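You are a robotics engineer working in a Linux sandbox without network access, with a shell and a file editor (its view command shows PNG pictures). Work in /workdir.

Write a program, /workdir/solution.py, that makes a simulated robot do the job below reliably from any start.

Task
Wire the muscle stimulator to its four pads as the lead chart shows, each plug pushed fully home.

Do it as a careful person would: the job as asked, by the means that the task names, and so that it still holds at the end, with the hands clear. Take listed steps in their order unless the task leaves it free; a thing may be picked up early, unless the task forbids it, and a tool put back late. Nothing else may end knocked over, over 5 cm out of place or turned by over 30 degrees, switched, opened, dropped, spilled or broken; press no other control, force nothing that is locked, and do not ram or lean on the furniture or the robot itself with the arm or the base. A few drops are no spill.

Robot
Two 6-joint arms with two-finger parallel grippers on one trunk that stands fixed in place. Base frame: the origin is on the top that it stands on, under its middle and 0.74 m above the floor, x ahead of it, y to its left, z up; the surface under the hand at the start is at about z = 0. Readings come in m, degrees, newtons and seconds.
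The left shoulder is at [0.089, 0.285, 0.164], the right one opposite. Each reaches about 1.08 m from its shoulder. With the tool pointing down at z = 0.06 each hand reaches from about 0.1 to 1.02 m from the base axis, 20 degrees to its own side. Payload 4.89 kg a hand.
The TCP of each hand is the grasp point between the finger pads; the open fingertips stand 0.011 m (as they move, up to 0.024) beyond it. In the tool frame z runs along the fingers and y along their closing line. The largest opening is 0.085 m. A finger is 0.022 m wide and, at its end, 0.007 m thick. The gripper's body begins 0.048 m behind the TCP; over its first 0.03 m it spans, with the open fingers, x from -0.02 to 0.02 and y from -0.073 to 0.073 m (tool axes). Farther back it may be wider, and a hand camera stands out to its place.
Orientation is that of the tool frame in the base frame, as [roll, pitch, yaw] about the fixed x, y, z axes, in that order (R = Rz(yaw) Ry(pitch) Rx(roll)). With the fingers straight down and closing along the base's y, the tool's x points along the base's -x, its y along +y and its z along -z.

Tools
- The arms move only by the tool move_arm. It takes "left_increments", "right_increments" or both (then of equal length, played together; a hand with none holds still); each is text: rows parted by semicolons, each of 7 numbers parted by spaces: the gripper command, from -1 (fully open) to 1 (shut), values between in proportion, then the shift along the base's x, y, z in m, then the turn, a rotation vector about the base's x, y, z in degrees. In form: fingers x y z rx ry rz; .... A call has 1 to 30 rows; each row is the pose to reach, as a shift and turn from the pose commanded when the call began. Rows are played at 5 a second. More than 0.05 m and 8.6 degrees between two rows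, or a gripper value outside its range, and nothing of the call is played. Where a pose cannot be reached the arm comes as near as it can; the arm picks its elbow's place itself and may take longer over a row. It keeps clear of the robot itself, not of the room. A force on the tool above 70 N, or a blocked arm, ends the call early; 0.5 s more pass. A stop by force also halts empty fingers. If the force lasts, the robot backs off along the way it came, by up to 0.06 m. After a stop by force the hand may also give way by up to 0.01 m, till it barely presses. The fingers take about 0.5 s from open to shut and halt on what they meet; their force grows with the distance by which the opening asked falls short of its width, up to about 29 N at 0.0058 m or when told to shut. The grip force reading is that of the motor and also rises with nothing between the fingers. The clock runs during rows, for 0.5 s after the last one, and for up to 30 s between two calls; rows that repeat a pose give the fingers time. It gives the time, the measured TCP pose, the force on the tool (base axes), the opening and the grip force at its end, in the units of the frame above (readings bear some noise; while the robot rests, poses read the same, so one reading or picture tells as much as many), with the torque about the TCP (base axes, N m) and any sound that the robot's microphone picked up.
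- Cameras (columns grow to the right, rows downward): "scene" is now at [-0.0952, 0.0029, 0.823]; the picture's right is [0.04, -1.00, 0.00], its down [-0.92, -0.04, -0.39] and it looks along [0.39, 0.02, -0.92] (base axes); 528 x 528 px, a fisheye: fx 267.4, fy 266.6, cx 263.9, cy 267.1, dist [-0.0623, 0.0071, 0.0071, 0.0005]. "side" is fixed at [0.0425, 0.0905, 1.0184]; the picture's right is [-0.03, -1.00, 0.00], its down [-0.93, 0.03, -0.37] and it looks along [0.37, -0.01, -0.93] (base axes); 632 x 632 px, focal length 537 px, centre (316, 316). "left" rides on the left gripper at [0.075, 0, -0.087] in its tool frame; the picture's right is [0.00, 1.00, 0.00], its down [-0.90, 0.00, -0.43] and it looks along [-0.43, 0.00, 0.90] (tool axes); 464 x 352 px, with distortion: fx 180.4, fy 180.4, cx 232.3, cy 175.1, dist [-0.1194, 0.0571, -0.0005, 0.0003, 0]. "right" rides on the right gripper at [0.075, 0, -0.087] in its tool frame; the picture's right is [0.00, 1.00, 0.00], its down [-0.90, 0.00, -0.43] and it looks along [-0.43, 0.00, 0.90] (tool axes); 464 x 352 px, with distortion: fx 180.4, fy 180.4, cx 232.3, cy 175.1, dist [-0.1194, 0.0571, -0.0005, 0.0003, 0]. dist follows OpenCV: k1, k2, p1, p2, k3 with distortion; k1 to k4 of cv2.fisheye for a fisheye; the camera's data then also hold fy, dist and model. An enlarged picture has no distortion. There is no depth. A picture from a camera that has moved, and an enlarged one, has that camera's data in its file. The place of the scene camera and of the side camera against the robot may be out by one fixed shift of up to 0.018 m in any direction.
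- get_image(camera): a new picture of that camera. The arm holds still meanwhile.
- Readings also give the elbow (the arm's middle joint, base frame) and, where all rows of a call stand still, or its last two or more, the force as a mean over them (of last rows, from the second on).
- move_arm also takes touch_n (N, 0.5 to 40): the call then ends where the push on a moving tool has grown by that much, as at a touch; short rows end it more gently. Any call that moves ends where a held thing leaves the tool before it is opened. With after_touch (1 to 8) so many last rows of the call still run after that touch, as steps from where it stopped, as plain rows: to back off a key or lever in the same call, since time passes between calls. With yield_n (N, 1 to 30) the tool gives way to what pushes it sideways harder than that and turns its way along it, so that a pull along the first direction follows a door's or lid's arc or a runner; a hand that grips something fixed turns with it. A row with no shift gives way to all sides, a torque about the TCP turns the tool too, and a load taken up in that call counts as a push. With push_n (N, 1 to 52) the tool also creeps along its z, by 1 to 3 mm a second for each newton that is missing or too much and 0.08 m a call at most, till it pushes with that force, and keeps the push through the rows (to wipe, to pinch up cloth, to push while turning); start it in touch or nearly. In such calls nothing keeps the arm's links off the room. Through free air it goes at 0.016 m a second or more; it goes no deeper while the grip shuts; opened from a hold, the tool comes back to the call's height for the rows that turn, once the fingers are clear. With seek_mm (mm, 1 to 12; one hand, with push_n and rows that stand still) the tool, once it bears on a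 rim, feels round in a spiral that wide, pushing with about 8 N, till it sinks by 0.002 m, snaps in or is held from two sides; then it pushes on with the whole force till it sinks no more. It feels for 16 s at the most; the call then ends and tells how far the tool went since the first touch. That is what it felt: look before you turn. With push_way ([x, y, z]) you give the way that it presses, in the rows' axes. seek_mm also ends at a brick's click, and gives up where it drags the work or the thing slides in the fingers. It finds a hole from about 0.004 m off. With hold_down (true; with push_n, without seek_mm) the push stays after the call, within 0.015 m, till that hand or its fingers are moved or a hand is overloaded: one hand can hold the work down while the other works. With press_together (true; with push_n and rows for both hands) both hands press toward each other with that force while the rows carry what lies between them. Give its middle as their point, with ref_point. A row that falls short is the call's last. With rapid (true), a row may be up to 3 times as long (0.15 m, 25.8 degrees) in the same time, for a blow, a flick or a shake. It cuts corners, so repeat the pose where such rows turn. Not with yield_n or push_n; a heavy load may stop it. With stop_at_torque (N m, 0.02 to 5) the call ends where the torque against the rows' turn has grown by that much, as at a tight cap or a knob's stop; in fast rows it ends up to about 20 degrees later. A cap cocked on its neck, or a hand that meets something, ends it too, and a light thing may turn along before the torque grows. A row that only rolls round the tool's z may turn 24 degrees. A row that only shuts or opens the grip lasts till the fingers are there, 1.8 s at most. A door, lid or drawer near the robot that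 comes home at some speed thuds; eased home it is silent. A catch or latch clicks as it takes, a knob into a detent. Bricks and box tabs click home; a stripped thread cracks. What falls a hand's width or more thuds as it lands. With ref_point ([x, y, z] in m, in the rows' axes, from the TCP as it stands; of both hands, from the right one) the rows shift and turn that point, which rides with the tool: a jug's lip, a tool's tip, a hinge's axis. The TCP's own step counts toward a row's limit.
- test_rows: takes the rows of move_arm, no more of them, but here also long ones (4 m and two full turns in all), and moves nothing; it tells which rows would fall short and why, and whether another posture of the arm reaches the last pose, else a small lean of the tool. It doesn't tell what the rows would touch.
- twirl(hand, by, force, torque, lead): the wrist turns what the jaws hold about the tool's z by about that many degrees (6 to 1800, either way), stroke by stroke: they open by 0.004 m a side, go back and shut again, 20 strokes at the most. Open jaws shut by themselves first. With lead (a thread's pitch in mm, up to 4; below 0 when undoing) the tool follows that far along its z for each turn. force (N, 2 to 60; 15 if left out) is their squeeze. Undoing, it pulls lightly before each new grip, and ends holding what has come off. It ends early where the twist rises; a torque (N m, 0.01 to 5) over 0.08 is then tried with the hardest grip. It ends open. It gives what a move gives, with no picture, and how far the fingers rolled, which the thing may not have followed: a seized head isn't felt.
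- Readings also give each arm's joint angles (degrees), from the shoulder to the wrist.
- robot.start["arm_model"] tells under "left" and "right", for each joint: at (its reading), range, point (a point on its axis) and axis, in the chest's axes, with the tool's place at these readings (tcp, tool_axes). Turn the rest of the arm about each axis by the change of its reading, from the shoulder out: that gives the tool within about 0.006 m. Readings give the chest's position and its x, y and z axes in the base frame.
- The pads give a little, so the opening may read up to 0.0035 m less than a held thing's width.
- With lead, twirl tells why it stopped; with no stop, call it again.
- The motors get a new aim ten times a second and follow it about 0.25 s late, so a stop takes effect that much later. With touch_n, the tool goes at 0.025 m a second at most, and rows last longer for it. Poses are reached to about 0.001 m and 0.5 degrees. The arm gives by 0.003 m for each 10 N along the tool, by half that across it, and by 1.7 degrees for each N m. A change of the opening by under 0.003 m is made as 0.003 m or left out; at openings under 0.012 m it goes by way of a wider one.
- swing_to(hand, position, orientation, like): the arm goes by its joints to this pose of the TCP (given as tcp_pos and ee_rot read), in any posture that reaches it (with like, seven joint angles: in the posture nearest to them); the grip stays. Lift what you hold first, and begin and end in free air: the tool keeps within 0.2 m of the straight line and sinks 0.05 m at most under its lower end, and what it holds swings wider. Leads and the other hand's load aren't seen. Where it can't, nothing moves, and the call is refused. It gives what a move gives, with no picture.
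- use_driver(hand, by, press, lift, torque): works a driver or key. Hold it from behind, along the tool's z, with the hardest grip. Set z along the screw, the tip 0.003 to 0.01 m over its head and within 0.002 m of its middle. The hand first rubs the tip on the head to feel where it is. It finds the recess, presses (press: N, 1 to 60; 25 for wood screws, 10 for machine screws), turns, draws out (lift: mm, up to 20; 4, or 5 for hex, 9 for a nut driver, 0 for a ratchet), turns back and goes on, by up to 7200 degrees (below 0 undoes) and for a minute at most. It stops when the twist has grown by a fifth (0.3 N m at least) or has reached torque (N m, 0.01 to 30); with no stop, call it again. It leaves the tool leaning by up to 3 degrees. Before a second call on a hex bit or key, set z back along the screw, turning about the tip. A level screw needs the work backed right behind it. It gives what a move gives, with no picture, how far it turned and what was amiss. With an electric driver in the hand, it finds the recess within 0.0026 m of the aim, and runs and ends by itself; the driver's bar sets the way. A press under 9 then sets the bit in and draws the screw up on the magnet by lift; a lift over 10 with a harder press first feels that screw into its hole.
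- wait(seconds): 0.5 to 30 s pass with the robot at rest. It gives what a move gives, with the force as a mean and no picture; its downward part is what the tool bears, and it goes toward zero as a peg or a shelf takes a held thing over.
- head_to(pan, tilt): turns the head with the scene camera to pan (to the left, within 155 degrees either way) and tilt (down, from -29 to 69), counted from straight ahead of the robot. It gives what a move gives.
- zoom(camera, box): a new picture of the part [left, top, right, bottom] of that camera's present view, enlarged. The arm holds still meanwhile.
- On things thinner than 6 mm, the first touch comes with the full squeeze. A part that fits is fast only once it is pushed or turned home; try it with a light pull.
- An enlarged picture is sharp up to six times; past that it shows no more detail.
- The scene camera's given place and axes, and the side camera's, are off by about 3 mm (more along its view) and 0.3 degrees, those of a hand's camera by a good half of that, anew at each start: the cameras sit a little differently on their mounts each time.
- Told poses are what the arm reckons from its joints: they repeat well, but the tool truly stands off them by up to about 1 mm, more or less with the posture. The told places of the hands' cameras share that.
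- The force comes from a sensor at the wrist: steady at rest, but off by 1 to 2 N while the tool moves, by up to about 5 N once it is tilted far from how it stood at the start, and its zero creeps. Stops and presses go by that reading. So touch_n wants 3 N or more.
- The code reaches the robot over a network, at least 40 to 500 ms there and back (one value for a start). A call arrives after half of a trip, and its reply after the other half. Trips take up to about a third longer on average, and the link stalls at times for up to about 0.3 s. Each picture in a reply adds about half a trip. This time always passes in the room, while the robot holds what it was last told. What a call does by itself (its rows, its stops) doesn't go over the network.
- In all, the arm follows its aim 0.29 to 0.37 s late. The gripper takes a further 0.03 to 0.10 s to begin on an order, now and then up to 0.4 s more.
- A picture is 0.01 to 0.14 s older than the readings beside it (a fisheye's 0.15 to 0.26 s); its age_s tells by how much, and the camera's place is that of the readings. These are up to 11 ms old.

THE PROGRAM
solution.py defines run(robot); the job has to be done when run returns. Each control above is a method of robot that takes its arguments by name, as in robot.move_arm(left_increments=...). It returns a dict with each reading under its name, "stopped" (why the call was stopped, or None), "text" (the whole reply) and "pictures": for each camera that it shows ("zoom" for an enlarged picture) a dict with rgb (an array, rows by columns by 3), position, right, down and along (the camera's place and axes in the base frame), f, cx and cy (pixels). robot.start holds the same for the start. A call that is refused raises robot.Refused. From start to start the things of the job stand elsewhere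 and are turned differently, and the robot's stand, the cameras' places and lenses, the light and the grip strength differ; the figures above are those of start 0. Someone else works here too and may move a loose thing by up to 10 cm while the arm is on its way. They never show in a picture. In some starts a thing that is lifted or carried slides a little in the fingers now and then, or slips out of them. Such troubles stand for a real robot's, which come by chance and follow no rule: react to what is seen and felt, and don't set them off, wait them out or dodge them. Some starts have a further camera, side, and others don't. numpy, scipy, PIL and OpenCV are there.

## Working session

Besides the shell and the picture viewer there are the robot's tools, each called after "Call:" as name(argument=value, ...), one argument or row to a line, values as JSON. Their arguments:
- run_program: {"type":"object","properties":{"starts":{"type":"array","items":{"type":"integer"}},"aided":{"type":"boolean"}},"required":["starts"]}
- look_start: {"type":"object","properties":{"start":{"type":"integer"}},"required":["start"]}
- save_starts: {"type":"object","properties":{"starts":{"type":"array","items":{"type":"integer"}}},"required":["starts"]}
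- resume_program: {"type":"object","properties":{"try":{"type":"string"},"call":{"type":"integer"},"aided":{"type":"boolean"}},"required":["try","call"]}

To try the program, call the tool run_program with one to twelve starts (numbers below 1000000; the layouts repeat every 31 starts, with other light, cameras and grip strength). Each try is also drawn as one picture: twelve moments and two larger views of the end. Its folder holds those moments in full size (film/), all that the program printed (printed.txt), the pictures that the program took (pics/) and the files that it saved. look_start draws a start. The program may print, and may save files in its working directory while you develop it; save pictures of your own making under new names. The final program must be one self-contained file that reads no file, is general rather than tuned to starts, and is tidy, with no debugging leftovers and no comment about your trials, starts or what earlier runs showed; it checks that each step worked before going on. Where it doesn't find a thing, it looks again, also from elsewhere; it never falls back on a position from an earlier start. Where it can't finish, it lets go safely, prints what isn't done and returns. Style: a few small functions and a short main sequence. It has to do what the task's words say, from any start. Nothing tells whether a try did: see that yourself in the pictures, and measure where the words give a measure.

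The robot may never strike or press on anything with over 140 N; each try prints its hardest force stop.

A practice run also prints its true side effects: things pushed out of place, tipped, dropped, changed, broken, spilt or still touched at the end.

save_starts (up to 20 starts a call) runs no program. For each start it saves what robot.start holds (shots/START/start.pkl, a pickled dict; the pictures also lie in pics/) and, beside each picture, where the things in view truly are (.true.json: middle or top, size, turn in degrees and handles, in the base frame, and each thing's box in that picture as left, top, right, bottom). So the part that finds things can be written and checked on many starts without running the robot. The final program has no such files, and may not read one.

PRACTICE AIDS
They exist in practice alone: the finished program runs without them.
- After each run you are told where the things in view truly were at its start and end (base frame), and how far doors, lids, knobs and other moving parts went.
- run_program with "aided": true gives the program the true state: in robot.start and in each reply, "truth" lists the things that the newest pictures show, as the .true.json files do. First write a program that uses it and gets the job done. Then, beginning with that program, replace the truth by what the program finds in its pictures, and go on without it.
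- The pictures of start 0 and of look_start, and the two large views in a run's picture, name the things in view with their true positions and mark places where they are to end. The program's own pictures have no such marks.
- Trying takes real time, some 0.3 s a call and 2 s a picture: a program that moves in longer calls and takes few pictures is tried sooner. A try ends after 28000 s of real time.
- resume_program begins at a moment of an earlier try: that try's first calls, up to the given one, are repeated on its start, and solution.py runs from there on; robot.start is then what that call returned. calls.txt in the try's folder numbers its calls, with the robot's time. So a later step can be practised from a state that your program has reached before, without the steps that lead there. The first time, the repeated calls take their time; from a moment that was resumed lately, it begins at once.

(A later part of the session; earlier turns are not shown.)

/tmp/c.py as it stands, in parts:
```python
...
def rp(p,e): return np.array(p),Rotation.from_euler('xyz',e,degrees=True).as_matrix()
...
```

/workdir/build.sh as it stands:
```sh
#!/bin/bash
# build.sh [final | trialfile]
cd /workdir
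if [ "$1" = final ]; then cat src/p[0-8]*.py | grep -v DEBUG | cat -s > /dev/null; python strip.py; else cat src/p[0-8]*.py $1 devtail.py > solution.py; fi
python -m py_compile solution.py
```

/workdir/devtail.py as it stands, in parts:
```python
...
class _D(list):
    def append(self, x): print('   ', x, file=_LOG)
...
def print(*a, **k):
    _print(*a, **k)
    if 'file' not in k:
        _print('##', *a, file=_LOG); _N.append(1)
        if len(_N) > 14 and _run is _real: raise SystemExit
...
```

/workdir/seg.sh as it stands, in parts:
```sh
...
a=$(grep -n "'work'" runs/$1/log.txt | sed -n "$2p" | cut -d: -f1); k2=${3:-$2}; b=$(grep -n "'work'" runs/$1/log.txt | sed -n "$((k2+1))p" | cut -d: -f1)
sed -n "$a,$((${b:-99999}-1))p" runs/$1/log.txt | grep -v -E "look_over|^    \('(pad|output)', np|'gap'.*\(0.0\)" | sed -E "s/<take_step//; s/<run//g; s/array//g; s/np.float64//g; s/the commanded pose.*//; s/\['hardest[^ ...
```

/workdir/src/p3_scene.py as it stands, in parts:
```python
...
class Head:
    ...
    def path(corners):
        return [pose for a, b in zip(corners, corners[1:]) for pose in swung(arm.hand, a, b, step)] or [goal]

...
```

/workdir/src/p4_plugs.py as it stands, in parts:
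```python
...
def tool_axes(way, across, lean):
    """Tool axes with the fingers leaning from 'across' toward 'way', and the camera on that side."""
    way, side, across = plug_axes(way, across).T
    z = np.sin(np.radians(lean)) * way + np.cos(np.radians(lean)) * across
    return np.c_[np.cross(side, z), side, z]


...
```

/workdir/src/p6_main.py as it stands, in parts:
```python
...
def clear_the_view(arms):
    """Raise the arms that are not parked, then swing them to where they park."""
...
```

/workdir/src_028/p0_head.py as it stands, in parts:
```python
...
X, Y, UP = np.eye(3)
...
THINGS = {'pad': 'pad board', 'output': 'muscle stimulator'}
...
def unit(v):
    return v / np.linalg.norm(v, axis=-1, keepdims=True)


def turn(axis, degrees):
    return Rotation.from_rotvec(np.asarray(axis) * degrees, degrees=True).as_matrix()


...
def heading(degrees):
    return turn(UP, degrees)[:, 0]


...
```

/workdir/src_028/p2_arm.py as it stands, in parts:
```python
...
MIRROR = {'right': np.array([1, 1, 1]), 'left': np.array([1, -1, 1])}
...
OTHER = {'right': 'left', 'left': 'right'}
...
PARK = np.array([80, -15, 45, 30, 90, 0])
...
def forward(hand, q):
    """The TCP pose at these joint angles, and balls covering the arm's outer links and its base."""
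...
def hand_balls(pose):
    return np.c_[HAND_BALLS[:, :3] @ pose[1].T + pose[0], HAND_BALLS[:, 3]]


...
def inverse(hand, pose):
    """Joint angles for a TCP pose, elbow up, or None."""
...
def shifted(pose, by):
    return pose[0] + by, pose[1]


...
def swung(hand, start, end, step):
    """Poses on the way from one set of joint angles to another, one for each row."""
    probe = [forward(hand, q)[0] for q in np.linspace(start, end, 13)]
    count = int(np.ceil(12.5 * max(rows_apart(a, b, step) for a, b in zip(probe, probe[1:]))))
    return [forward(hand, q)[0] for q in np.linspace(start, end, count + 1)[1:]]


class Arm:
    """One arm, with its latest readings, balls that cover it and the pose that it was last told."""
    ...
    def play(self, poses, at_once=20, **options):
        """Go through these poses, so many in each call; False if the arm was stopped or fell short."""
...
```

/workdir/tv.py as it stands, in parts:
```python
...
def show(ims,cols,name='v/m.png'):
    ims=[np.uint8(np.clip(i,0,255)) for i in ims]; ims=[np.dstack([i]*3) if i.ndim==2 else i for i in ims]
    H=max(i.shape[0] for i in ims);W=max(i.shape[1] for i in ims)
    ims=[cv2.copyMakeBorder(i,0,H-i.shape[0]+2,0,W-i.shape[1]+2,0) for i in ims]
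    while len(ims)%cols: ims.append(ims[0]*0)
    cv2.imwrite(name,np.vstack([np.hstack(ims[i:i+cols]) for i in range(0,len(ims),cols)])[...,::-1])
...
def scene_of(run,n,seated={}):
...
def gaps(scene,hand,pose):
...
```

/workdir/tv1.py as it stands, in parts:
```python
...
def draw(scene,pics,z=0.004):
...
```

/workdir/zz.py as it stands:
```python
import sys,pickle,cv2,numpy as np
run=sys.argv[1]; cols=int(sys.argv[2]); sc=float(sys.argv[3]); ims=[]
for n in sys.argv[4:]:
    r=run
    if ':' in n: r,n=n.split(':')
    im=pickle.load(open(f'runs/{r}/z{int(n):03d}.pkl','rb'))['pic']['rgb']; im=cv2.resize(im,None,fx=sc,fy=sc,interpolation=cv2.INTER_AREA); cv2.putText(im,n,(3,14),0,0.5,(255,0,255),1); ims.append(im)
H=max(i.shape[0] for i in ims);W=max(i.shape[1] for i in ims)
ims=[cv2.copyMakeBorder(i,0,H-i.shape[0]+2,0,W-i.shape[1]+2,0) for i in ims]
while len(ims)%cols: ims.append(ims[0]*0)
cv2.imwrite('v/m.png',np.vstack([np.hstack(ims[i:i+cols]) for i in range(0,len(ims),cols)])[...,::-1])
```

View /workdir/v/m.png

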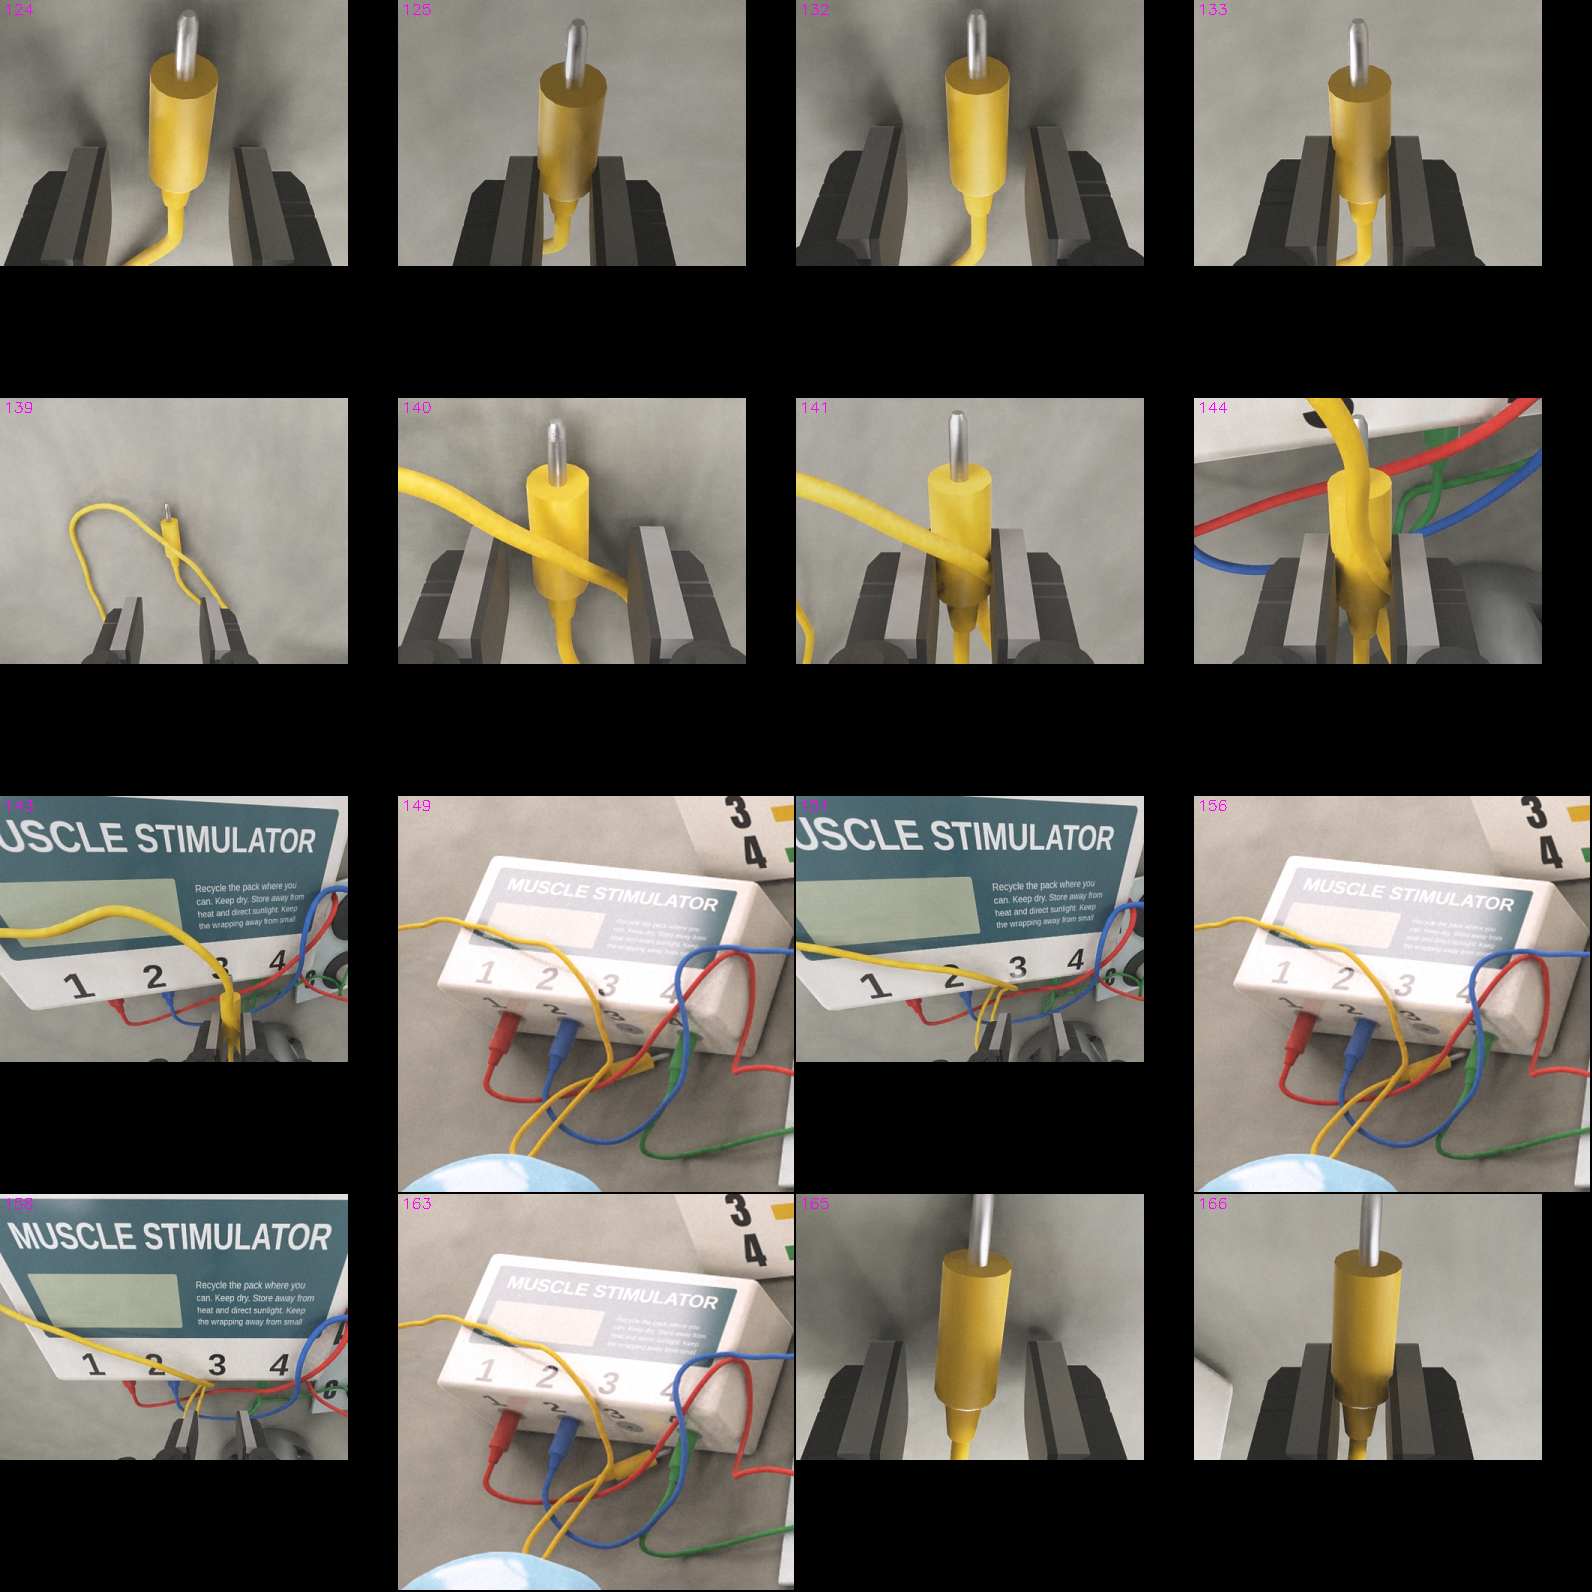

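```bash
cd /workdir && zs() { grep "$2" runs/$1/log.txt | sed -n "$3" | sed -E "s/.* z0*([0-9]+) .*/$1:\1/"; }; python zz.py 030_start14 4 0.8 59 60 61 65 86 $(zs 030_start6 cord_in_gap '2p;$p') $(zs 030_start14 cord_in_gap 1p) $(zs 030_start5 cord_in_gap '3p;4p;6p;8p;12p') 030_start5:131 030_start5:132
```

```text
(no output)
```

View /workdir/v/m.png

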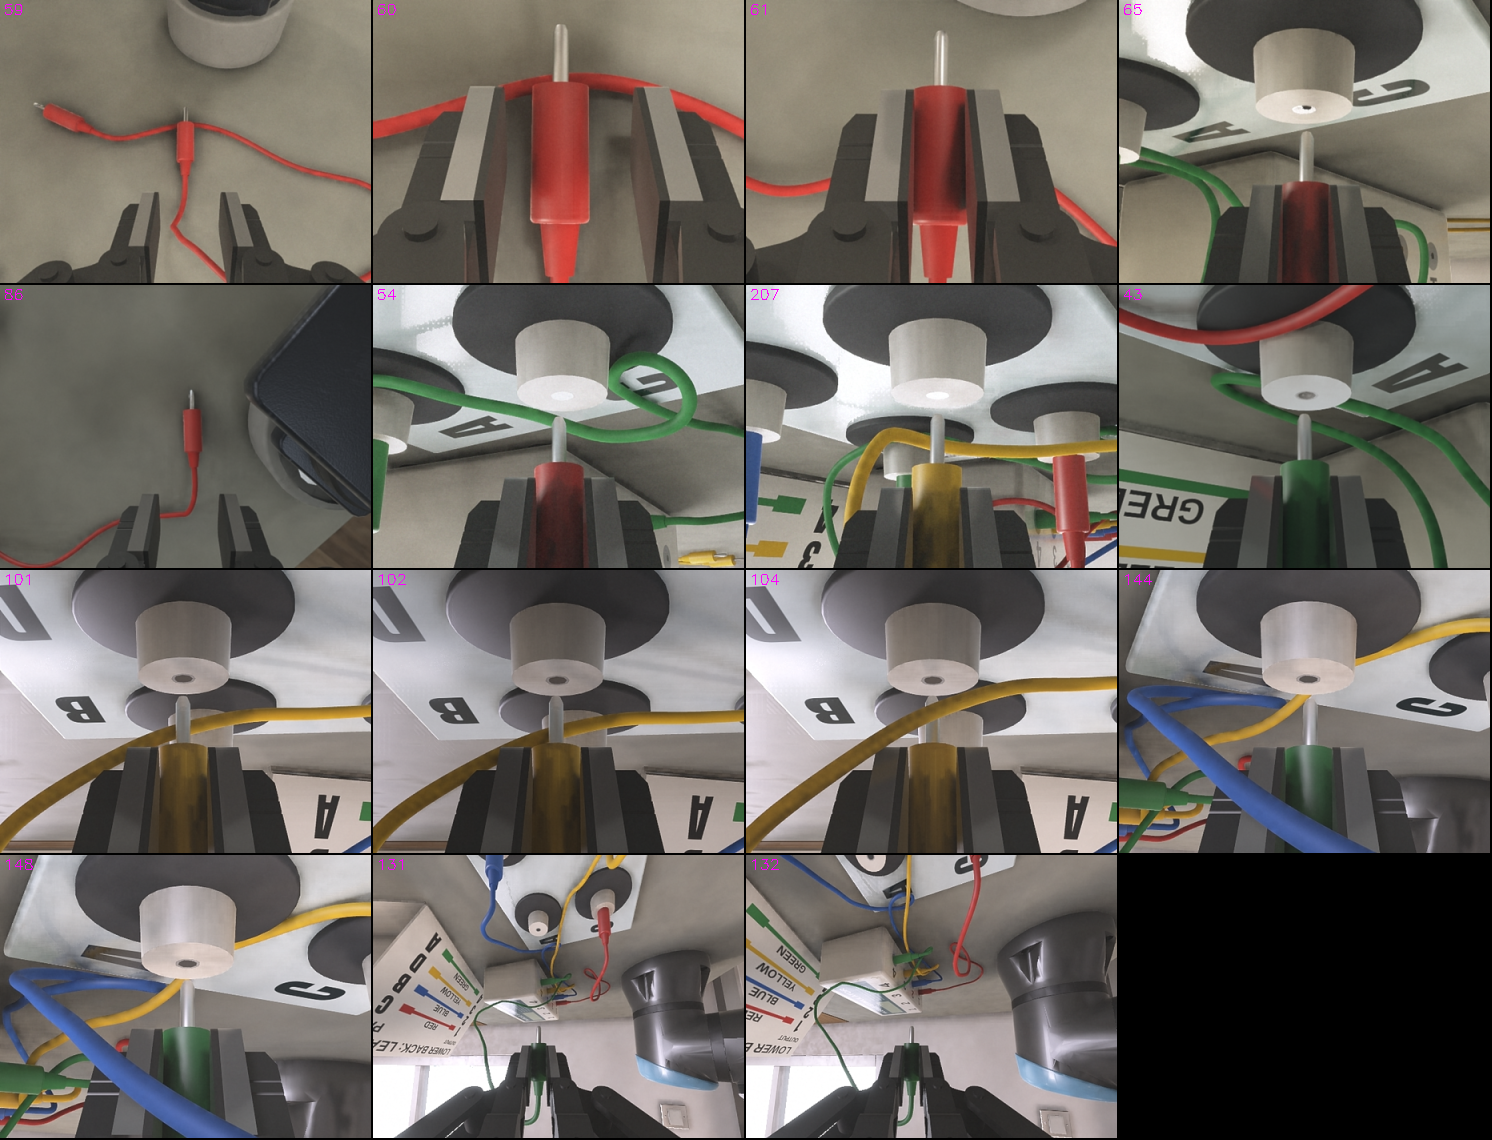

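```bash
cd /workdir && grep -m1 "was bloc" runs/030_start14/log.txt; grep -E "look_over<survey" runs/030_start14/log.txt | sed -n '25,36p' | cut -c1-50 | tr '\n' ';'; cat > /tmp/d.py <<'E'
import sys; sys.path.insert(0,'/workdir'); sys.path.insert(0,'/tmp')
from c import *
sc,pics=scene_of('030_start14',100,{'green':THINGS,'red':['pad']})
p=rp([0.3674,0.3469,0.095],[-126,55,-60]); q=inverse('right',p); print(q,gaps(sc,'right',p))
L=forward('right',q)[1]; print(L*100)
im=draw(sc,pics); step=0.002
def px(p): return (int(round((1.0-p[1])/step)),int(round((0.66-p[0])/step)))
for b in np.vstack([hand_balls(p),L]): cv2.circle(im,px(b),int(b[3]/step),(0,255,0),1)
show([im,pics[1]['rgb']],2)
print([t for t in Z('030_start14',101)['truth'] if 'lead' not in t['name'] or 'chart' in t['name']])
E
python /tmp/d.py
```

```text
373 t764 bear_down<push_home<plug_in r [0.3674 0.3469 0.095 ] [-126, 55, -60] F [2.7, -0.8, 2.6] w 0.0122 0.1  ['hardest press of base, trunk or arm so far: 71 N'] row 7 (right hand): the arm was blocked (forearm on something outside); the com
256 z069 look<look_over<survey scene real 937;257 z070 look<look_over<survey scene real 938;258 z071 look<look_over<survey scene real 939;283 z081 look<look_over<survey scene real 992;284 z082 look<look_over<survey scene real 993;285 z083 look<look_over<survey scene real 994;297 z087 look<look_over<survey scene real 1012;298 z088 look<look_over<survey scene real 1012;299 z089 look<look_over<survey scene real 1013;311 z093 look<look_over<survey scene real 1031;312 z094 look<look_over<survey scene real 1032;313 z095 look<look_over<survey scene real 1033;[ 58.1  53.9  93.9 218.1  87.5 -30.4] ([58, 54, 94, 218, 87, -30], [501, 46, 19, -3, 28, 13, 51, 10, 50, 397, 218, 81, 142, 47])
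[[ 25.6  14.8  17.7   4.5]
 [ 24.7  13.4  13.    4.5]
 [ 23.8  11.9   8.2   4.5]
 [ 29.3   8.6   8.2   4.5]
 [ 32.8   6.4   8.2   4.5]
 [ 36.3   4.2   8.2   4.5]
 [ 35.2   4.9   8.2   4.5]
 [ 33.6   2.3  13.    4.5]
 [ 32.   -0.2  17.7   4.5]
 [ 30.5  -2.7  22.5   4.5]
 [ 28.9  -5.3  27.2   4.5]
 [ 27.3  -7.8  31.9   4.5]
 [ 25.7 -10.3  36.7   4.5]
 [ 24.2 -12.8  41.4   4.5]
 [ 24.2 -12.8  41.4   5.8]
 [ 17.9  -9.   41.4   7. ]
 [ 11.7  -5.1  41.4   9.7]
 [  9.9  -9.7  37.9   5.2]
 [  7.3 -13.9  34.3   5.2]
 [  4.7 -18.   30.7   5.2]
 [  2.1 -22.2  27.1   5.2]
 [ -0.5 -26.4  23.6   5.2]
 [ -3.1 -30.5  20.    5.2]]
[{'name': 'red plug', 'centre': [0.064, 0.062, 0.01], 'size': [0.012, 0.012, 0.052], 'yaw': -46.0, 'tilt': 71, 'foot_top_z': [-0.005, 0.024]}, {'name': 'red plug', 'centre': [0.233, 0.238, 0.04], 'size': [0.012, 0.012, 0.052], 'yaw': 159.0, 'tilt': 0, 'foot_top_z': [0.014, 0.066]}, {'name': 'blue plug', 'centre': [0.253, -0.025, 0.006], 'size': [0.012, 0.012, 0.052], 'yaw': -74.0, 'tilt': 90, 'foot_top_z': [0.0, 0.012]}, {'name': 'blue plug', 'centre': [0.266, -0.069, 0.006], 'size': [0.012, 0.012, 0.052], 'yaw': -74.0, 'tilt': 90, 'foot_top_z': [0.0, 0.012]}, {'name': 'yellow plug', 'centre': [0.33, 0.665, 0.006], 'size': [0.012, 0.012, 0.052], 'yaw': 12.0, 'tilt': 90, 'foot_top_z': [0.0, 0.013]}, {'name': 'green plug', 'centre': [0.307, 0.242, 0.04], 'size': [0.012, 0.012, 0.052], 'yaw': 179.0, 'tilt': 0, 'foot_top_z': [0.014, 0.066]}, {'name': 'green plug', 'centre': [0.288, 0.364, 0.036], 'size': [0.012, 0.012, 0.052], 'yaw': -83.0, 'tilt': 90, 'foot_top_z': [0.028, 0.044]}]
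```

View /workdir/v/m.png

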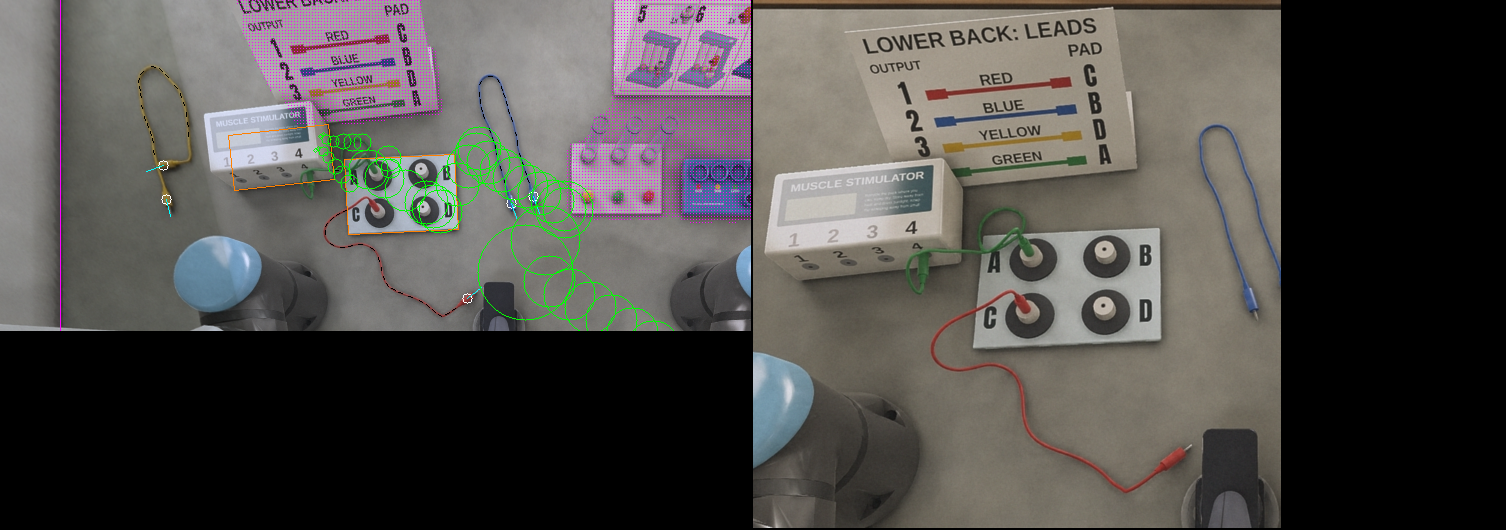

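```bash
cd /workdir && grep -h -E " brace<| bear_down<push|push_home<plug_in|'pushed'" runs/028_start*/log.txt runs/030_start*/log.txt | grep -v -E "let_go|travel" | grep -A3 " brace<" | sed -E "s/<take_step//; s/<plug_in//; s/array//; s/\['hardest[^]]*\]//; s/row.*//; s/ w 0[^ ]* [0-9.]+//; s/ +/ /g" | grep -v "^--" | cut -c1-150 | head -120
```

```text
111 t219 brace<push_home l [0.3987 0.4256 0.1204] [-167, 7, 91] F [0.1, 0.0, -0.4] 
112 t222 bear_down<push_home l [0.403 0.425 0.0975] [-167, 7, 91] F [4.9, -4.7, 27.2] oF [-2.5, -3.1, -4.2] 
113 t225 push_home r [0.3039 0.337 0.0553] [-170, -6, 9] F [-2.7, -2.0, -1.4] oF [4.6, -5.3, 30.1] ['heard: snap'] 
 ('pushed', 13.8, ([-0.1515, 0.3521, 1.6886]))
225 t458 brace<push_home l [0.3925 0.4878 0.1167] [-148, -17, 85] F [0.3, -0.7, 0.2] oF [-5.5, -1.8, -0.7] 
226 t461 bear_down<push_home l [0.3949 0.488 0.0939] [-148, -17, 85] F [-2.3, 1.7, 31.3] oF [-5.3, -2.3, -1.3] 
227 t463 push_home r [0.2744 0.4548 0.0493] [-130, -3, 6] F [-3.5, -2.0, -0.5] oF [-2.2, 1.6, 32.1] 
 ('pushed', 6.1, ([-7.8925, -0.0297, 0.9272]))
301 t596 brace<push_home r [0.4076 0.3388 0.1155] [145, 0, 180] F [-1.4, -1.2, 2.4] 
302 t600 bear_down<push_home r [0.4084 0.3378 0.0906] [144, 0, 180] F [-3.0, -8.5, 23.1] 
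303 t602 push_home l [0.2896 0.4285 0.0544] [175, 6, 10] F [1.9, 0.7, -2.9] oF [-3.9, -9.4, 30.3] ['heard: snap'] 
 ('pushed', 14.2, ([ 0.2061, -0.0811, 1.5082]))
387 t774 brace<push_home l [0.3967 0.4264 0.1199] [-172, 13, 91] F [0.2, 0.5, -0.1] oF [-6.8, -1.2, 1.8] 
388 t777 bear_down<push_home l [0.4018 0.4268 0.0998] [-173, 13, 91] F [9.9, -5.1, 28.3] oF [-6.7, -1.0, 1.1] 
389 t780 push_home r [0.296 0.377 0.0551] [-160, -5, 8] F [-1.5, 0.1, -2.2] oF [9.3, -6.0, 31.6] ['heard: snap'] 
 ('pushed', 14.9, ([0.9057, 0.2784, 1.476 ]))
156 t386 brace<push_home l [0.3672 0.4367 0.1159] [167, 8, 179] F [-0.2, 0.3, 0.7] 
157 t388 bear_down<push_home l [0.3676 0.4329 0.099 ] [168, 7, 179] F [-4.1, -13.7, 29.8] 
158 t392 push_home r [0.2793 0.3538 0.052 ] [-140, -4, 2] F [-14.3, -7.5, -0.7] oF [-3.3, -6.8, 29.7] ['heard: snap'] 
159 t393 push_home r [0.2793 0.3539 0.052 ] [-140, -4, 2] F [5.5, -0.6, -4.3] oF [-3.3, -6.8, 30.3] 
368 t834 brace<push_home l [0.3676 0.5116 0.1164] [-167, -8, 89] F [0.3, 0.4, 0.4] 
369 t837 bear_down<push_home l [0.3708 0.5119 0.0972] [-167, -7, 89] F [4.0, 0.7, 31.9] 
370 t840 push_home r [0.2752 0.4007 0.0548] [-160, 6, 9] F [-0.3, -0.5, -0.4] oF [3.9, 0.5, 31.8] ['heard: snap'] 
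 ('pushed', 13.5, ([-0.4512, -0.3538, 0.7947]))
460 t1009 brace<push_home r [0.3708 0.3484 0.1098] [-144, 45, -75] F [1.2, 0.0, 0.5] 
461 t1012 bear_down<push_home r [0.3668 0.3508 0.0935] [-143, 46, -73] F [-8.3, 4.2, 26.5] 
462 t1015 push_home l [0.2694 0.4512 0.0558] [-180, 13, 8] F [1.3, 5.3, -1.8] oF [-8.0, 2.6, 32.5] ['heard: snap'] 
 ('pushed', 14.8, ([ 0.7836, -1.1386, 0.8676]))
165 t418 brace<push_home r [0.4174 0.3265 0.1144] [172, 13, -91] F [0.3, -0.3, 0.6] 
166 t421 bear_down<push_home r [0.4227 0.3267 0.0996] [174, 14, -90] F [8.1, -1.5, 31.9] 
167 t424 push_home l [0.311 0.4218 0.0546] [-180, 5, 4] F [1.7, 3.0, -2.6] oF [7.9, -1.8, 32.2] ['heard: snap'] 
 ('pushed', 13.4, ([-0.6071, -0.2354, 1.1735]))
258 t671 brace<push_home l [0.4272 0.4103 0.117 ] [149, -17, -85] F [0.6, 2.3, -1.5] 
259 t674 bear_down<push_home l [0.4284 0.4111 0.0937] [148, -16, -85] F [-1.6, 1.2, 32.6] 
260 t676 push_home r [0.3099 0.3717 0.0555] [-160, -6, 1] F [5.0, 0.0, -3.6] oF [-6.4, -1.1, 33.2] 
 ('pushed', 11.4, ([-2.6036, -0.2313, 0.5519]))
403 t1008 brace<push_home l [0.4256 0.4765 0.1166] [145, 0, -90] F [1.6, 1.8, -2.7] 
404 t1010 bear_down<push_home l [0.4286 0.4769 0.0895] [145, 0, -90] F [4.1, 2.8, 25.2] 
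405 t1013 push_home r [0.3062 0.4551 0.0555] [-155, -4, 1] F [0.2, 0.6, -2.1] oF [2.8, 2.7, 31.7] 
 ('pushed', 9.8, ([-4.2 , -0.1445, -0.8161]))
444 t1080 brace<push_home l [0.4184 0.4074 0.1207] [-172, 13, 91] F [0.0, 1.4, 0.3] 
445 t1083 bear_down<push_home l [0.4232 0.4076 0.0989] [-174, 13, 90] F [7.4, -4.5, 32.3] 
446 t1086 push_home r [0.3149 0.3287 0.0559] [-170, -6, 2] F [0.1, -0.5, -1.7] oF [6.8, -4.9, 31.9] ['heard: snap'] 
 ('pushed', 13.5, ([-0.4515, -0.2977, 1.068 ]))
90 t217 brace<push_home r [0.3696 0.4331 0.1176] [165, 0, -180] F [0.7, 0.2, 0.6] 
91 t220 bear_down<push_home r [0.3696 0.4318 0.0999] [165, 0, 180] F [-5.6, -15.1, 40.6] 
92 t223 push_home l [0.2726 0.3511 0.0516] [-139, -11, -3] F [3.7, 0.6, -4.5] oF [-6.3, -21.4, 41.1] ['heard: snap'] 
 ('pushed', 14.4, ([0.3847, 0.5954, 1.4907]))
372 t762 brace<push_home r [0.3701 0.346 0.1054] [-129, 53, -63] F [1.9, -0.9, 1.0] 
373 t764 bear_down<push_home r [0.3674 0.3469 0.095 ] [-126, 55, -60] F [2.7, -0.8, 2.6] 
433 t865 brace<push_home r [0.3745 0.3536 0.1161] [149, 17, 175] F [0.6, 0.0, 0.6] oF [-4.4, -0.2, 1.8] 
434 t868 bear_down<push_home r [0.3754 0.352 0.0942] [147, 17, 175] F [0.3, -13.0, 33.6] 
435 t871 push_home l [0.2678 0.4086 0.0564] [169, 20, 4] F [-0.1, 1.3, -1.7] oF [0.5, -10.9, 38.9] ['heard: snap', 'hardest press of base, trunk or ar
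 ('pushed', 13.2, ([-0.8081, 0.133 , 1.2399]))
593 t1189 brace<push_home r [0.3707 0.3483 0.1096] [-144, 45, -75] F [1.5, -0.1, 0.3] 
594 t1192 bear_down<push_home r [0.3646 0.351 0.0929] [-142, 47, -72] F [-13.1, 3.5, 41.0] 
595 t1195 push_home l [0.2694 0.4507 0.0556] [-180, 12, 7] F [0.3, 1.6, -3.8] oF [-9.8, 7.3, 41.6] ['heard: snap', 'hardest press of base, trunk or ar
 ('pushed', 14.6, ([ 0.5593, -0.7406, 1.1236]))
64 t138 brace<push_home l [0.4141 0.1907 0.117 ] [-167, -8, 89] F [0.8, -0.2, -0.4] 
65 t141 bear_down<push_home l [0.4188 0.1915 0.0967] [-167, -7, 89] F [3.2, 4.3, 44.2] 
66 t142 push_home r [0.2914 0.1331 0.0533] [-155, 5, -4] F [-2.0, -0.3, -0.3] oF [2.8, 4.1, 39.6] 
 ('pushed', 3.7, ([-10.3402, 0.0501, 1.5063]))
183 t375 brace<push_home r [0.3952 0.1151 0.1157] [-172, 13, -89] F [-1.2, -0.1, -0.7] 
184 t378 bear_down<push_home r [0.3921 0.1154 0.0994] [-173, 13, -89] F [-17.5, -7.2, 47.0] 
185 t380 push_home l [0.3121 0.2656 0.0532] [-160, -5, -9] F [8.1, -4.0, -3.6] oF [-17.9, -5.4, 47.0] ['heard: snap'] 
186 t382 push_home l [0.3109 0.266 0.0532] [-160, -5, -9] F [7.8, -3.7, -3.3] oF [-19.1, -5.5, 46.8] 
279 t572 brace<push_home l [0.4399 0.2685 0.108 ] [-180, -55, -180] F [0.8, -0.9, 1.6] 
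280 t575 bear_down<push_home l [0.4403 0.2684 0.0967] [180, -56, -180] F [0.8, -1.0, 37.5] 
281 t578 push_home r [0.3076 0.2297 0.0571] [-180, -4, -7] F [-1.8, 0.2, -1.1] oF [0.5, -1.0, 37.2] 
 ('pushed', 8.3, ([-5.6872, 0.0927, -0.922 ]))
342 t731 brace<push_home r [0.3995 0.1009 0.1059] [-180, 55, -90] F [-2.7, 1.5, 0.5] 
343 t734 bear_down<push_home r [0.3995 0.1 0.0964] [-179, 57, -89] F [-7.1, 0.0, 39.0] 
344 t737 push_home l [0.3038 0.1862 0.0552] [180, -6, -7] F [-1.2, 0.1, -1.5] oF [-6.7, 0.1, 39.1] ['heard: snap'] 
 ('pushed', 13.1, ([-0.8755, -0.0441, 1.1362]))
122 t234 brace<push_home r [0.3798 0.3995 0.1188] [172, -13, -179] F [0.9, 1.2, 0.6] 
123 t237 bear_down<push_home r [0.3796 0.4 0.1007] [172, -13, -179] F [-6.2, -7.3, 39.6] 
124 t239 push_home l [0.2639 0.4695 0.0531] [145, 11, -3] F [9.1, 0.6, -2.4] oF [-6.7, -7.6, 41.6] 
125 t240 push_home l [0.2636 0.4695 0.0528] [144, 10, -2] F [9.1, 0.8, -2.5] oF [-6.5, -7.6, 42.0] 
217 t418 brace<push_home r [0.3703 0.308 0.1057] [-129, 53, -63] F [-1.5, -0.5, 2.2] 
218 t420 bear_down<push_home r [0.3644 0.3103 0.0912] [-127, 55, -60] F [-13.5, 3.1, 42.8] 
219 t423 push_home l [0.2735 0.4161 0.0548] [-180, 12, 4] F [3.0, 1.6, -3.3] oF [-14.0, 6.1, 45.0] ['heard: snap'] 
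 ('pushed', 14.9, ([ 0.9405, -0.8696, 2.3954]))
254 t497 brace<push_home r [0.376 0.3927 0.1195] [180, -15, 90] F [-0.3, 0.4, -0.4] oF [-4.4, -0.5, 0.1] 
255 t500 bear_down<push_home r [0.3764 0.3926 0.0999] [180, -15, 90] F [-4.5, -6.3, 35.3] 
256 t503 push_home l [0.2758 0.359 0.0496] [-135, -4, -1] F [-2.1, 0.4, -2.3] oF [-4.5, -6.1, 37.0] ['heard: snap'] 
 ('pushed', 14.1, ([0.0556, 0.0391, 1.269 ]))
375 t746 brace<push_home r [0.3812 0.3968 0.1192] [172, -13, -179] F [0.6, 0.2, 0.0] 
376 t748 bear_down<push_home r [0.3816 0.3974 0.1006] [172, -13, -179] F [-6.1, -8.5, 41.2] 
377 t751 push_home l [0.2769 0.3187 0.053 ] [-150, -5, 0] F [0.3, 0.1, -3.6] oF [-6.2, -8.2, 42.9] ['heard: snap'] 
 ('pushed', 14.4, ([ 0.3703, -0.2369, 1.2411]))
127 t273 brace<push_home l [0.3542 0.4857 0.1194] [180, -15, -180] F [0.4, 0.3, 0.9] 
128 t276 bear_down<push_home l [0.3543 0.4863 0.0996] [-180, -15, -180] F [-10.9, -3.5, 42.2] 
129 t279 push_home r [0.2349 0.4213 0.0553] [-154, 18, 5] F [-15.6, -0.5, 1.5] oF [-10.3, -3.4, 42.0] ['heard: snap'] 
130 t280 push_home r [0.2349 0.4213 0.0553] [-154, 18, 5] F [-15.5, -0.4, 1.8] oF [-10.1, -3.4, 41.9] 
213 t442 brace<push_home r [0.3452 0.3924 0.1028] [-180, 68, -90] F [0.8, -0.4, 2.2] oF [4.2, -0.7, 2.8] 
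214 t444 bear_down<push_home r [0.3452 0.3913 0.092 ] [-178, 71, -88] F [-1.1, -3.7, 50.8] oF [4.3, 0.0, 1.2] 
215 t448 push_home l [0.2539 0.5712 0.0553] [155, -14, 2] F [6.0, 4.1, -0.2] oF [-0.2, -2.0, 50.6] ['heard: snap'] 
 ('pushed', 18.0, ([ 3.96 , -1.3068, -1.5612]))
297 t602 brace<push_home r [0.3463 0.3928 0.1032] [180, 68, -90] F [0.1, -0.7, 2.1] 
298 t605 bear_down<push_home r [0.3464 0.3915 0.0921] [-179, 71, -88] F [-1.8, -4.1, 46.7] 
299 t608 push_home l [0.2531 0.53 0.0536] [150, -6, -2] F [5.2, 1.3, -0.8] oF [-0.9, -3.6, 46.8] ['heard: snap'] 
 ('pushed', 14.3, ([ 0.3318, -0.3201, -0.3413]))
476 t1017 brace<push_home r [0.3442 0.4067 0.118 ] [-173, 13, -89] F [0.1, -0.1, 1.2] 
477 t1019 bear_down<push_home r [0.3408 0.4064 0.0997] [-173, 13, -89] F [-10.3, -8.9, 37.8] 
478 t1022 push_home l [0.2539 0.4776 0.057 ] [165, 11, -9] F [1.0, 1.2, 1.9] oF [-14.1, -6.2, 39.4] 
 ('pushed', 17.1, ([ 3.07 , 1.4318, -0.5701]))
612 t1315 brace<push_home r [0.3473 0.3903 0.1045] [-180, 68, -90] F [0.5, 0.0, 2.8] 
613 t1317 bear_down<push_home r [0.3467 0.3897 0.0921] [-180, 70, -89] F [-2.6, -0.3, 38.0] 
614 t1320 push_home l [0.2461 0.4778 0.0568] [175, 11, -8] F [8.1, -2.8, -1.8] oF [-2.3, 0.2, 38.1] 
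615 t1321 push_home l [0.2457 0.4778 0.0566] [175, 11, -8] F [8.6, -0.7, -2.3] oF [-2.5, -0.2, 38.1] 
```

```bash
cd /workdir && tail -3 runs/029_start6/printed.txt | cut -c1-300; cat > t11.py <<'E'
import re, pickle
def rows_text(start, poses, g):
    return '; '.join(' '.join(f'{n:.5f}' for n in [g, *(p - start[0]), *Rotation.from_matrix(R @ start[1].T).as_rotvec(degrees=True)]) for p, R in poses)

def trial(robot):
    arms = {hand: Arm(robot, hand) for hand in MIRROR}
    clear_the_view(arms)
    rng, data = np.random.default_rng(int(abs(robot.start['right_tcp_pos'][0]) * 1e4)), []
    def goto(hand, *poses, opening=0.012):
        a = arms[hand]; a.opening = opening
        for pose in poses:
            a.play(swung(hand, a.q, inverse(hand, pose), 0.045))
    def probe(kind, hand, begin, step, n):
        a = arms[hand]
        poses = [shifted(begin, k * step) for k in range(n)]
        poses = list(takewhile(lambda p: inverse(hand, p) is not None, poses))
        if len(poses) < 3: return
        way = [forward(hand, q)[0] for q in np.linspace(a.q, inverse(hand, begin), 6)[1:-1]]
        try:
            out = robot.test_rows(**{f'{hand}_increments': rows_text(a.told, way + poses, 1 - a.opening / 0.0425)})
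        except robot.Refused as r:
            print(kind, r); return
        data.append(dict(kind=kind, hand=hand, poses=poses, skip=len(way), text=out['text'], other=arms[OTHER[hand]].q, opening=a.opening))
        pickle.dump(data, open('data.pkl', 'wb'))
    down = tool_axes(X, -UP, 0)
    def entry(): return tool_axes(heading(rng.uniform(-10, 10)), turn(X, rng.uniform(-55, 55)) @ -UP, rng.uniform(-20, 20))
    goto('left', (np.array([0.42, 0.42, 0.35]), down))
    for _ in range(130):
        probe('own', 'left', (np.array([0.38, rng.uniform(0.3, 0.6), rng.choice([0.055, rng.uniform(0.03, 0.2)])]), entry()), -0.015 * X, 18)
    goto('left', forward('left', PARK)[0], (np.array([0.25, 0.1, 0.4]), tool_axes(heading(-90), -UP, 0)), opening=0.026)
    for _ in range(50):
        a, R = rng.uniform(-10, 110), tool_axes(heading(rng.uniform(-180, 180)), -UP, rng.choice([0, 7, -12, 20, 48]))
        probe('post', 'left', (0.26 * heading(a) + [0, 0, rng.choice([0.025, 0.045, 0.11])], R), -0.015 * heading(a), 17)
    goto('left', forward('left', PARK)[0])
    goto('right', (np.array([0.4, 0.1, 0.45]), down), (np.array([0.42, 0.35, 0.32]), down))
    for _ in range(60):
        R = tool_axes(heading(rng.uniform(-10, 10)), turn(X, rng.uniform(-10, 55)) @ -UP, rng.uniform(-20, 20))
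        probe('other', 'right', (np.array([0.38, rng.uniform(0.3, 0.52), rng.choice([0.055, rng.uniform(0.03, 0.2)])]), R), -0.015 * X, 18)
    goto('right', (np.array([0.4, 0.0, 0.45]), down), forward('right', PARK)[0])
    for R in (tool_axes(X, turn(X, -25) @ -UP, -5), tool_axes(X, -UP, 7)):
        goto('left', (np.array([0.35, 0.45, 0.35]), R), (np.array([0.29, 0.47, 0.2]), R))
        goto('right', (np.array([0.4, -0.2, 0.45]), down), (np.array([0.45, 0.0, 0.4]), down))
        for _ in range(45):
            R2 = turn(heading(rng.uniform(-30, 100)), rng.uniform(15, 68)) @ tool_axes(heading(rng.choice([-90, 0, 90, 180])), -UP, 0)
            way = unit(np.array([-rng.uniform(0, 0.6), 1, -rng.uniform(0, 0.3)]))
            probe('hands', 'right', (np.array([rng.uniform(0.3, 0.38), 0.47, 0.25]) - 0.26 * way, R2), 0.015 * way, 22)
        goto('right', (np.array([0.4, -0.2, 0.45]), down))
    print(len(data))
E
./build.sh t11.py
```

```text
Refused: the rows must be a list of 1 to 30 entries
```

Call:
run_program(
  starts=[0,6],
  aided=true,
)

```text
start 0: the program crashed; ended at 102 s after 152 calls; force stops 0; side effects: none; picture: runs/031_start0/film.png
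truly, at the start (base frame, m): red lead middle [0.336, -0.224, 0.004]; red plug middle [0.204, -0.156, 0.006], turned -102.0 degrees; red plug middle [0.191, -0.2, 0.006], turned -96.0 degrees; blue lead middle [0.369, -0.201, 0.003]; blue plug middle [0.235, -0.242, 0.006], turned -51.0 degrees; blue plug middle [0.243, -0.296, 0.006], turned -70.0 degrees; yellow lead middle [0.317, 0.358, 0.002]; yellow plug middle [0.168, 0.355, 0.006], turned -79.0 degrees; yellow plug middle [0.177, 0.309, 0.006], turned -79.0 degrees; green lead middle [0.437, 0.442, 0.003]; green plug middle [0.29, 0.415, 0.006], turned -70.0 degrees; green plug middle [0.307, 0.37, 0.006], turned -73.0 degrees; lead chart middle [0.585, -0.091, 0.089], turned -85.0 degrees; muscle stimulator middle [0.37, 0.195, 0.037], turned -82.0 degrees; leaflet middle [0.881, -0.23, 0.133], turned 90.0 degrees
truly, at the end (base frame, m): red lead middle [0.336, -0.224, 0.004]; red plug middle [0.204, -0.156, 0.006], turned -102.0 degrees; red plug middle [0.191, -0.2, 0.006], turned -96.0 degrees; blue lead middle [0.369, -0.201, 0.003]; blue plug middle [0.235, -0.242, 0.006], turned -51.0 degrees; blue plug middle [0.243, -0.296, 0.006], turned -70.0 degrees; yellow lead middle [0.317, 0.358, 0.002]; yellow plug middle [0.168, 0.355, 0.006], turned -79.0 degrees; yellow plug middle [0.177, 0.309, 0.006], turned -79.0 degrees; green lead middle [0.437, 0.442, 0.003]; green plug middle [0.29, 0.415, 0.006], turned -70.0 degrees; green plug middle [0.307, 0.37, 0.006], turned -73.0 degrees; muscle stimulator middle [0.37, 0.195, 0.037], turned -82.0 degrees
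Traceback (most recent call last):
  File "solution.py", line 1833, in run
    with suppress(SystemExit): _run(_Spy(robot))
                               ~~~~^^^^^^^^^^^^^
  File "solution.py", line 1782, in trial
    goto('right', (np.array([0.4, 0.1, 0.45]), down), (np.array([0.42, 0.35, 0.32]), down))
    ~~~~^^^^^^^^^^^^^^^^^^^^^^^^^^^^^^^^^^^^^^^^^^^^^^^^^^^^^^^^^^^^^^^^^^^^^^^^^^^^^^^^^^^
  File "solution.py", line 1759, in goto
    a.play(swung(hand, a.q, inverse(hand, pose), 0.045))
           ~~~~~^^^^^^^^^^^^^^^^^^^^^^^^^^^^^^^^^^^^^^^
  File "solution.py", line 545, in swung
    probe = [forward(hand, q)[0] for q in np.linspace(start, end, 13)]
                                          ~~~~~~~~~~~^^^^^^^^^^^^^^^^
TypeError: unsupported operand type(s) for -: 'NoneType' and 'float'

start 6: the program crashed; ended at 101 s after 151 calls; force stops 0; side effects: none; picture: runs/031_start6/film.png
truly, at the start (base frame, m): red lead middle [0.207, 0.025, 0.002]; red plug middle [0.103, 0.129, 0.006], turned -122.0 degrees; red plug middle [0.072, 0.095, 0.006], turned -129.0 degrees; blue lead middle [0.305, -0.044, 0.003]; blue plug middle [0.16, 0.007, 0.006], turned -99.0 degrees; blue plug middle [0.159, -0.041, 0.006], turned -107.0 degrees; yellow lead middle [0.459, 0.841, 0.002]; yellow plug middle [0.309, 0.837, 0.006], turned -80.0 degrees; yellow plug middle [0.318, 0.792, 0.006], turned -80.0 degrees; green lead middle [0.326, 0.636, 0.002]; green plug middle [0.187, 0.659, 0.006], turned -106.0 degrees; green plug middle [0.175, 0.616, 0.006], turned -106.0 degrees; lead chart middle [0.491, 0.314, 0.089], turned -83.0 degrees; clear tube middle [0.295, -0.125, 0.064], turned 180.0 degrees; clear tube middle [0.295, -0.185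, 0.064], turned 180.0 degrees; pad board middle [0.243, 0.255, 0.014], turned -87.0 degrees
truly, at the end (base frame, m): red lead middle [0.207, 0.025, 0.002]; red plug middle [0.103, 0.129, 0.006], turned -122.0 degrees; red plug middle [0.072, 0.095, 0.006], turned -129.0 degrees; blue lead middle [0.305, -0.044, 0.003]; blue plug middle [0.16, 0.007, 0.006], turned -99.0 degrees; blue plug middle [0.159, -0.041, 0.006], turned -107.0 degrees; yellow lead middle [0.459, 0.841, 0.002]; yellow plug middle [0.309, 0.837, 0.006], turned -80.0 degrees; yellow plug middle [0.318, 0.792, 0.006], turned -80.0 degrees; green lead middle [0.326, 0.636, 0.002]; green plug middle [0.187, 0.659, 0.006], turned -106.0 degrees; green plug middle [0.175, 0.616, 0.006], turned -106.0 degrees
Traceback (most recent call last):
  File "solution.py", line 1833, in run
    with suppress(SystemExit): _run(_Spy(robot))
                               ~~~~^^^^^^^^^^^^^
  File "solution.py", line 1782, in trial
    goto('right', (np.array([0.4, 0.1, 0.45]), down), (np.array([0.42, 0.35, 0.32]), down))
    ~~~~^^^^^^^^^^^^^^^^^^^^^^^^^^^^^^^^^^^^^^^^^^^^^^^^^^^^^^^^^^^^^^^^^^^^^^^^^^^^^^^^^^^
  File "solution.py", line 1759, in goto
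    a.play(swung(hand, a.q, inverse(hand, pose), 0.045))
           ~~~~~^^^^^^^^^^^^^^^^^^^^^^^^^^^^^^^^^^^^^^^
  File "solution.py", line 545, in swung
    probe = [forward(hand, q)[0] for q in np.linspace(start, end, 13)]
                                          ~~~~~~~~~~~^^^^^^^^^^^^^^^^
TypeError: unsupported operand type(s) for -: 'NoneType' and 'float'
```

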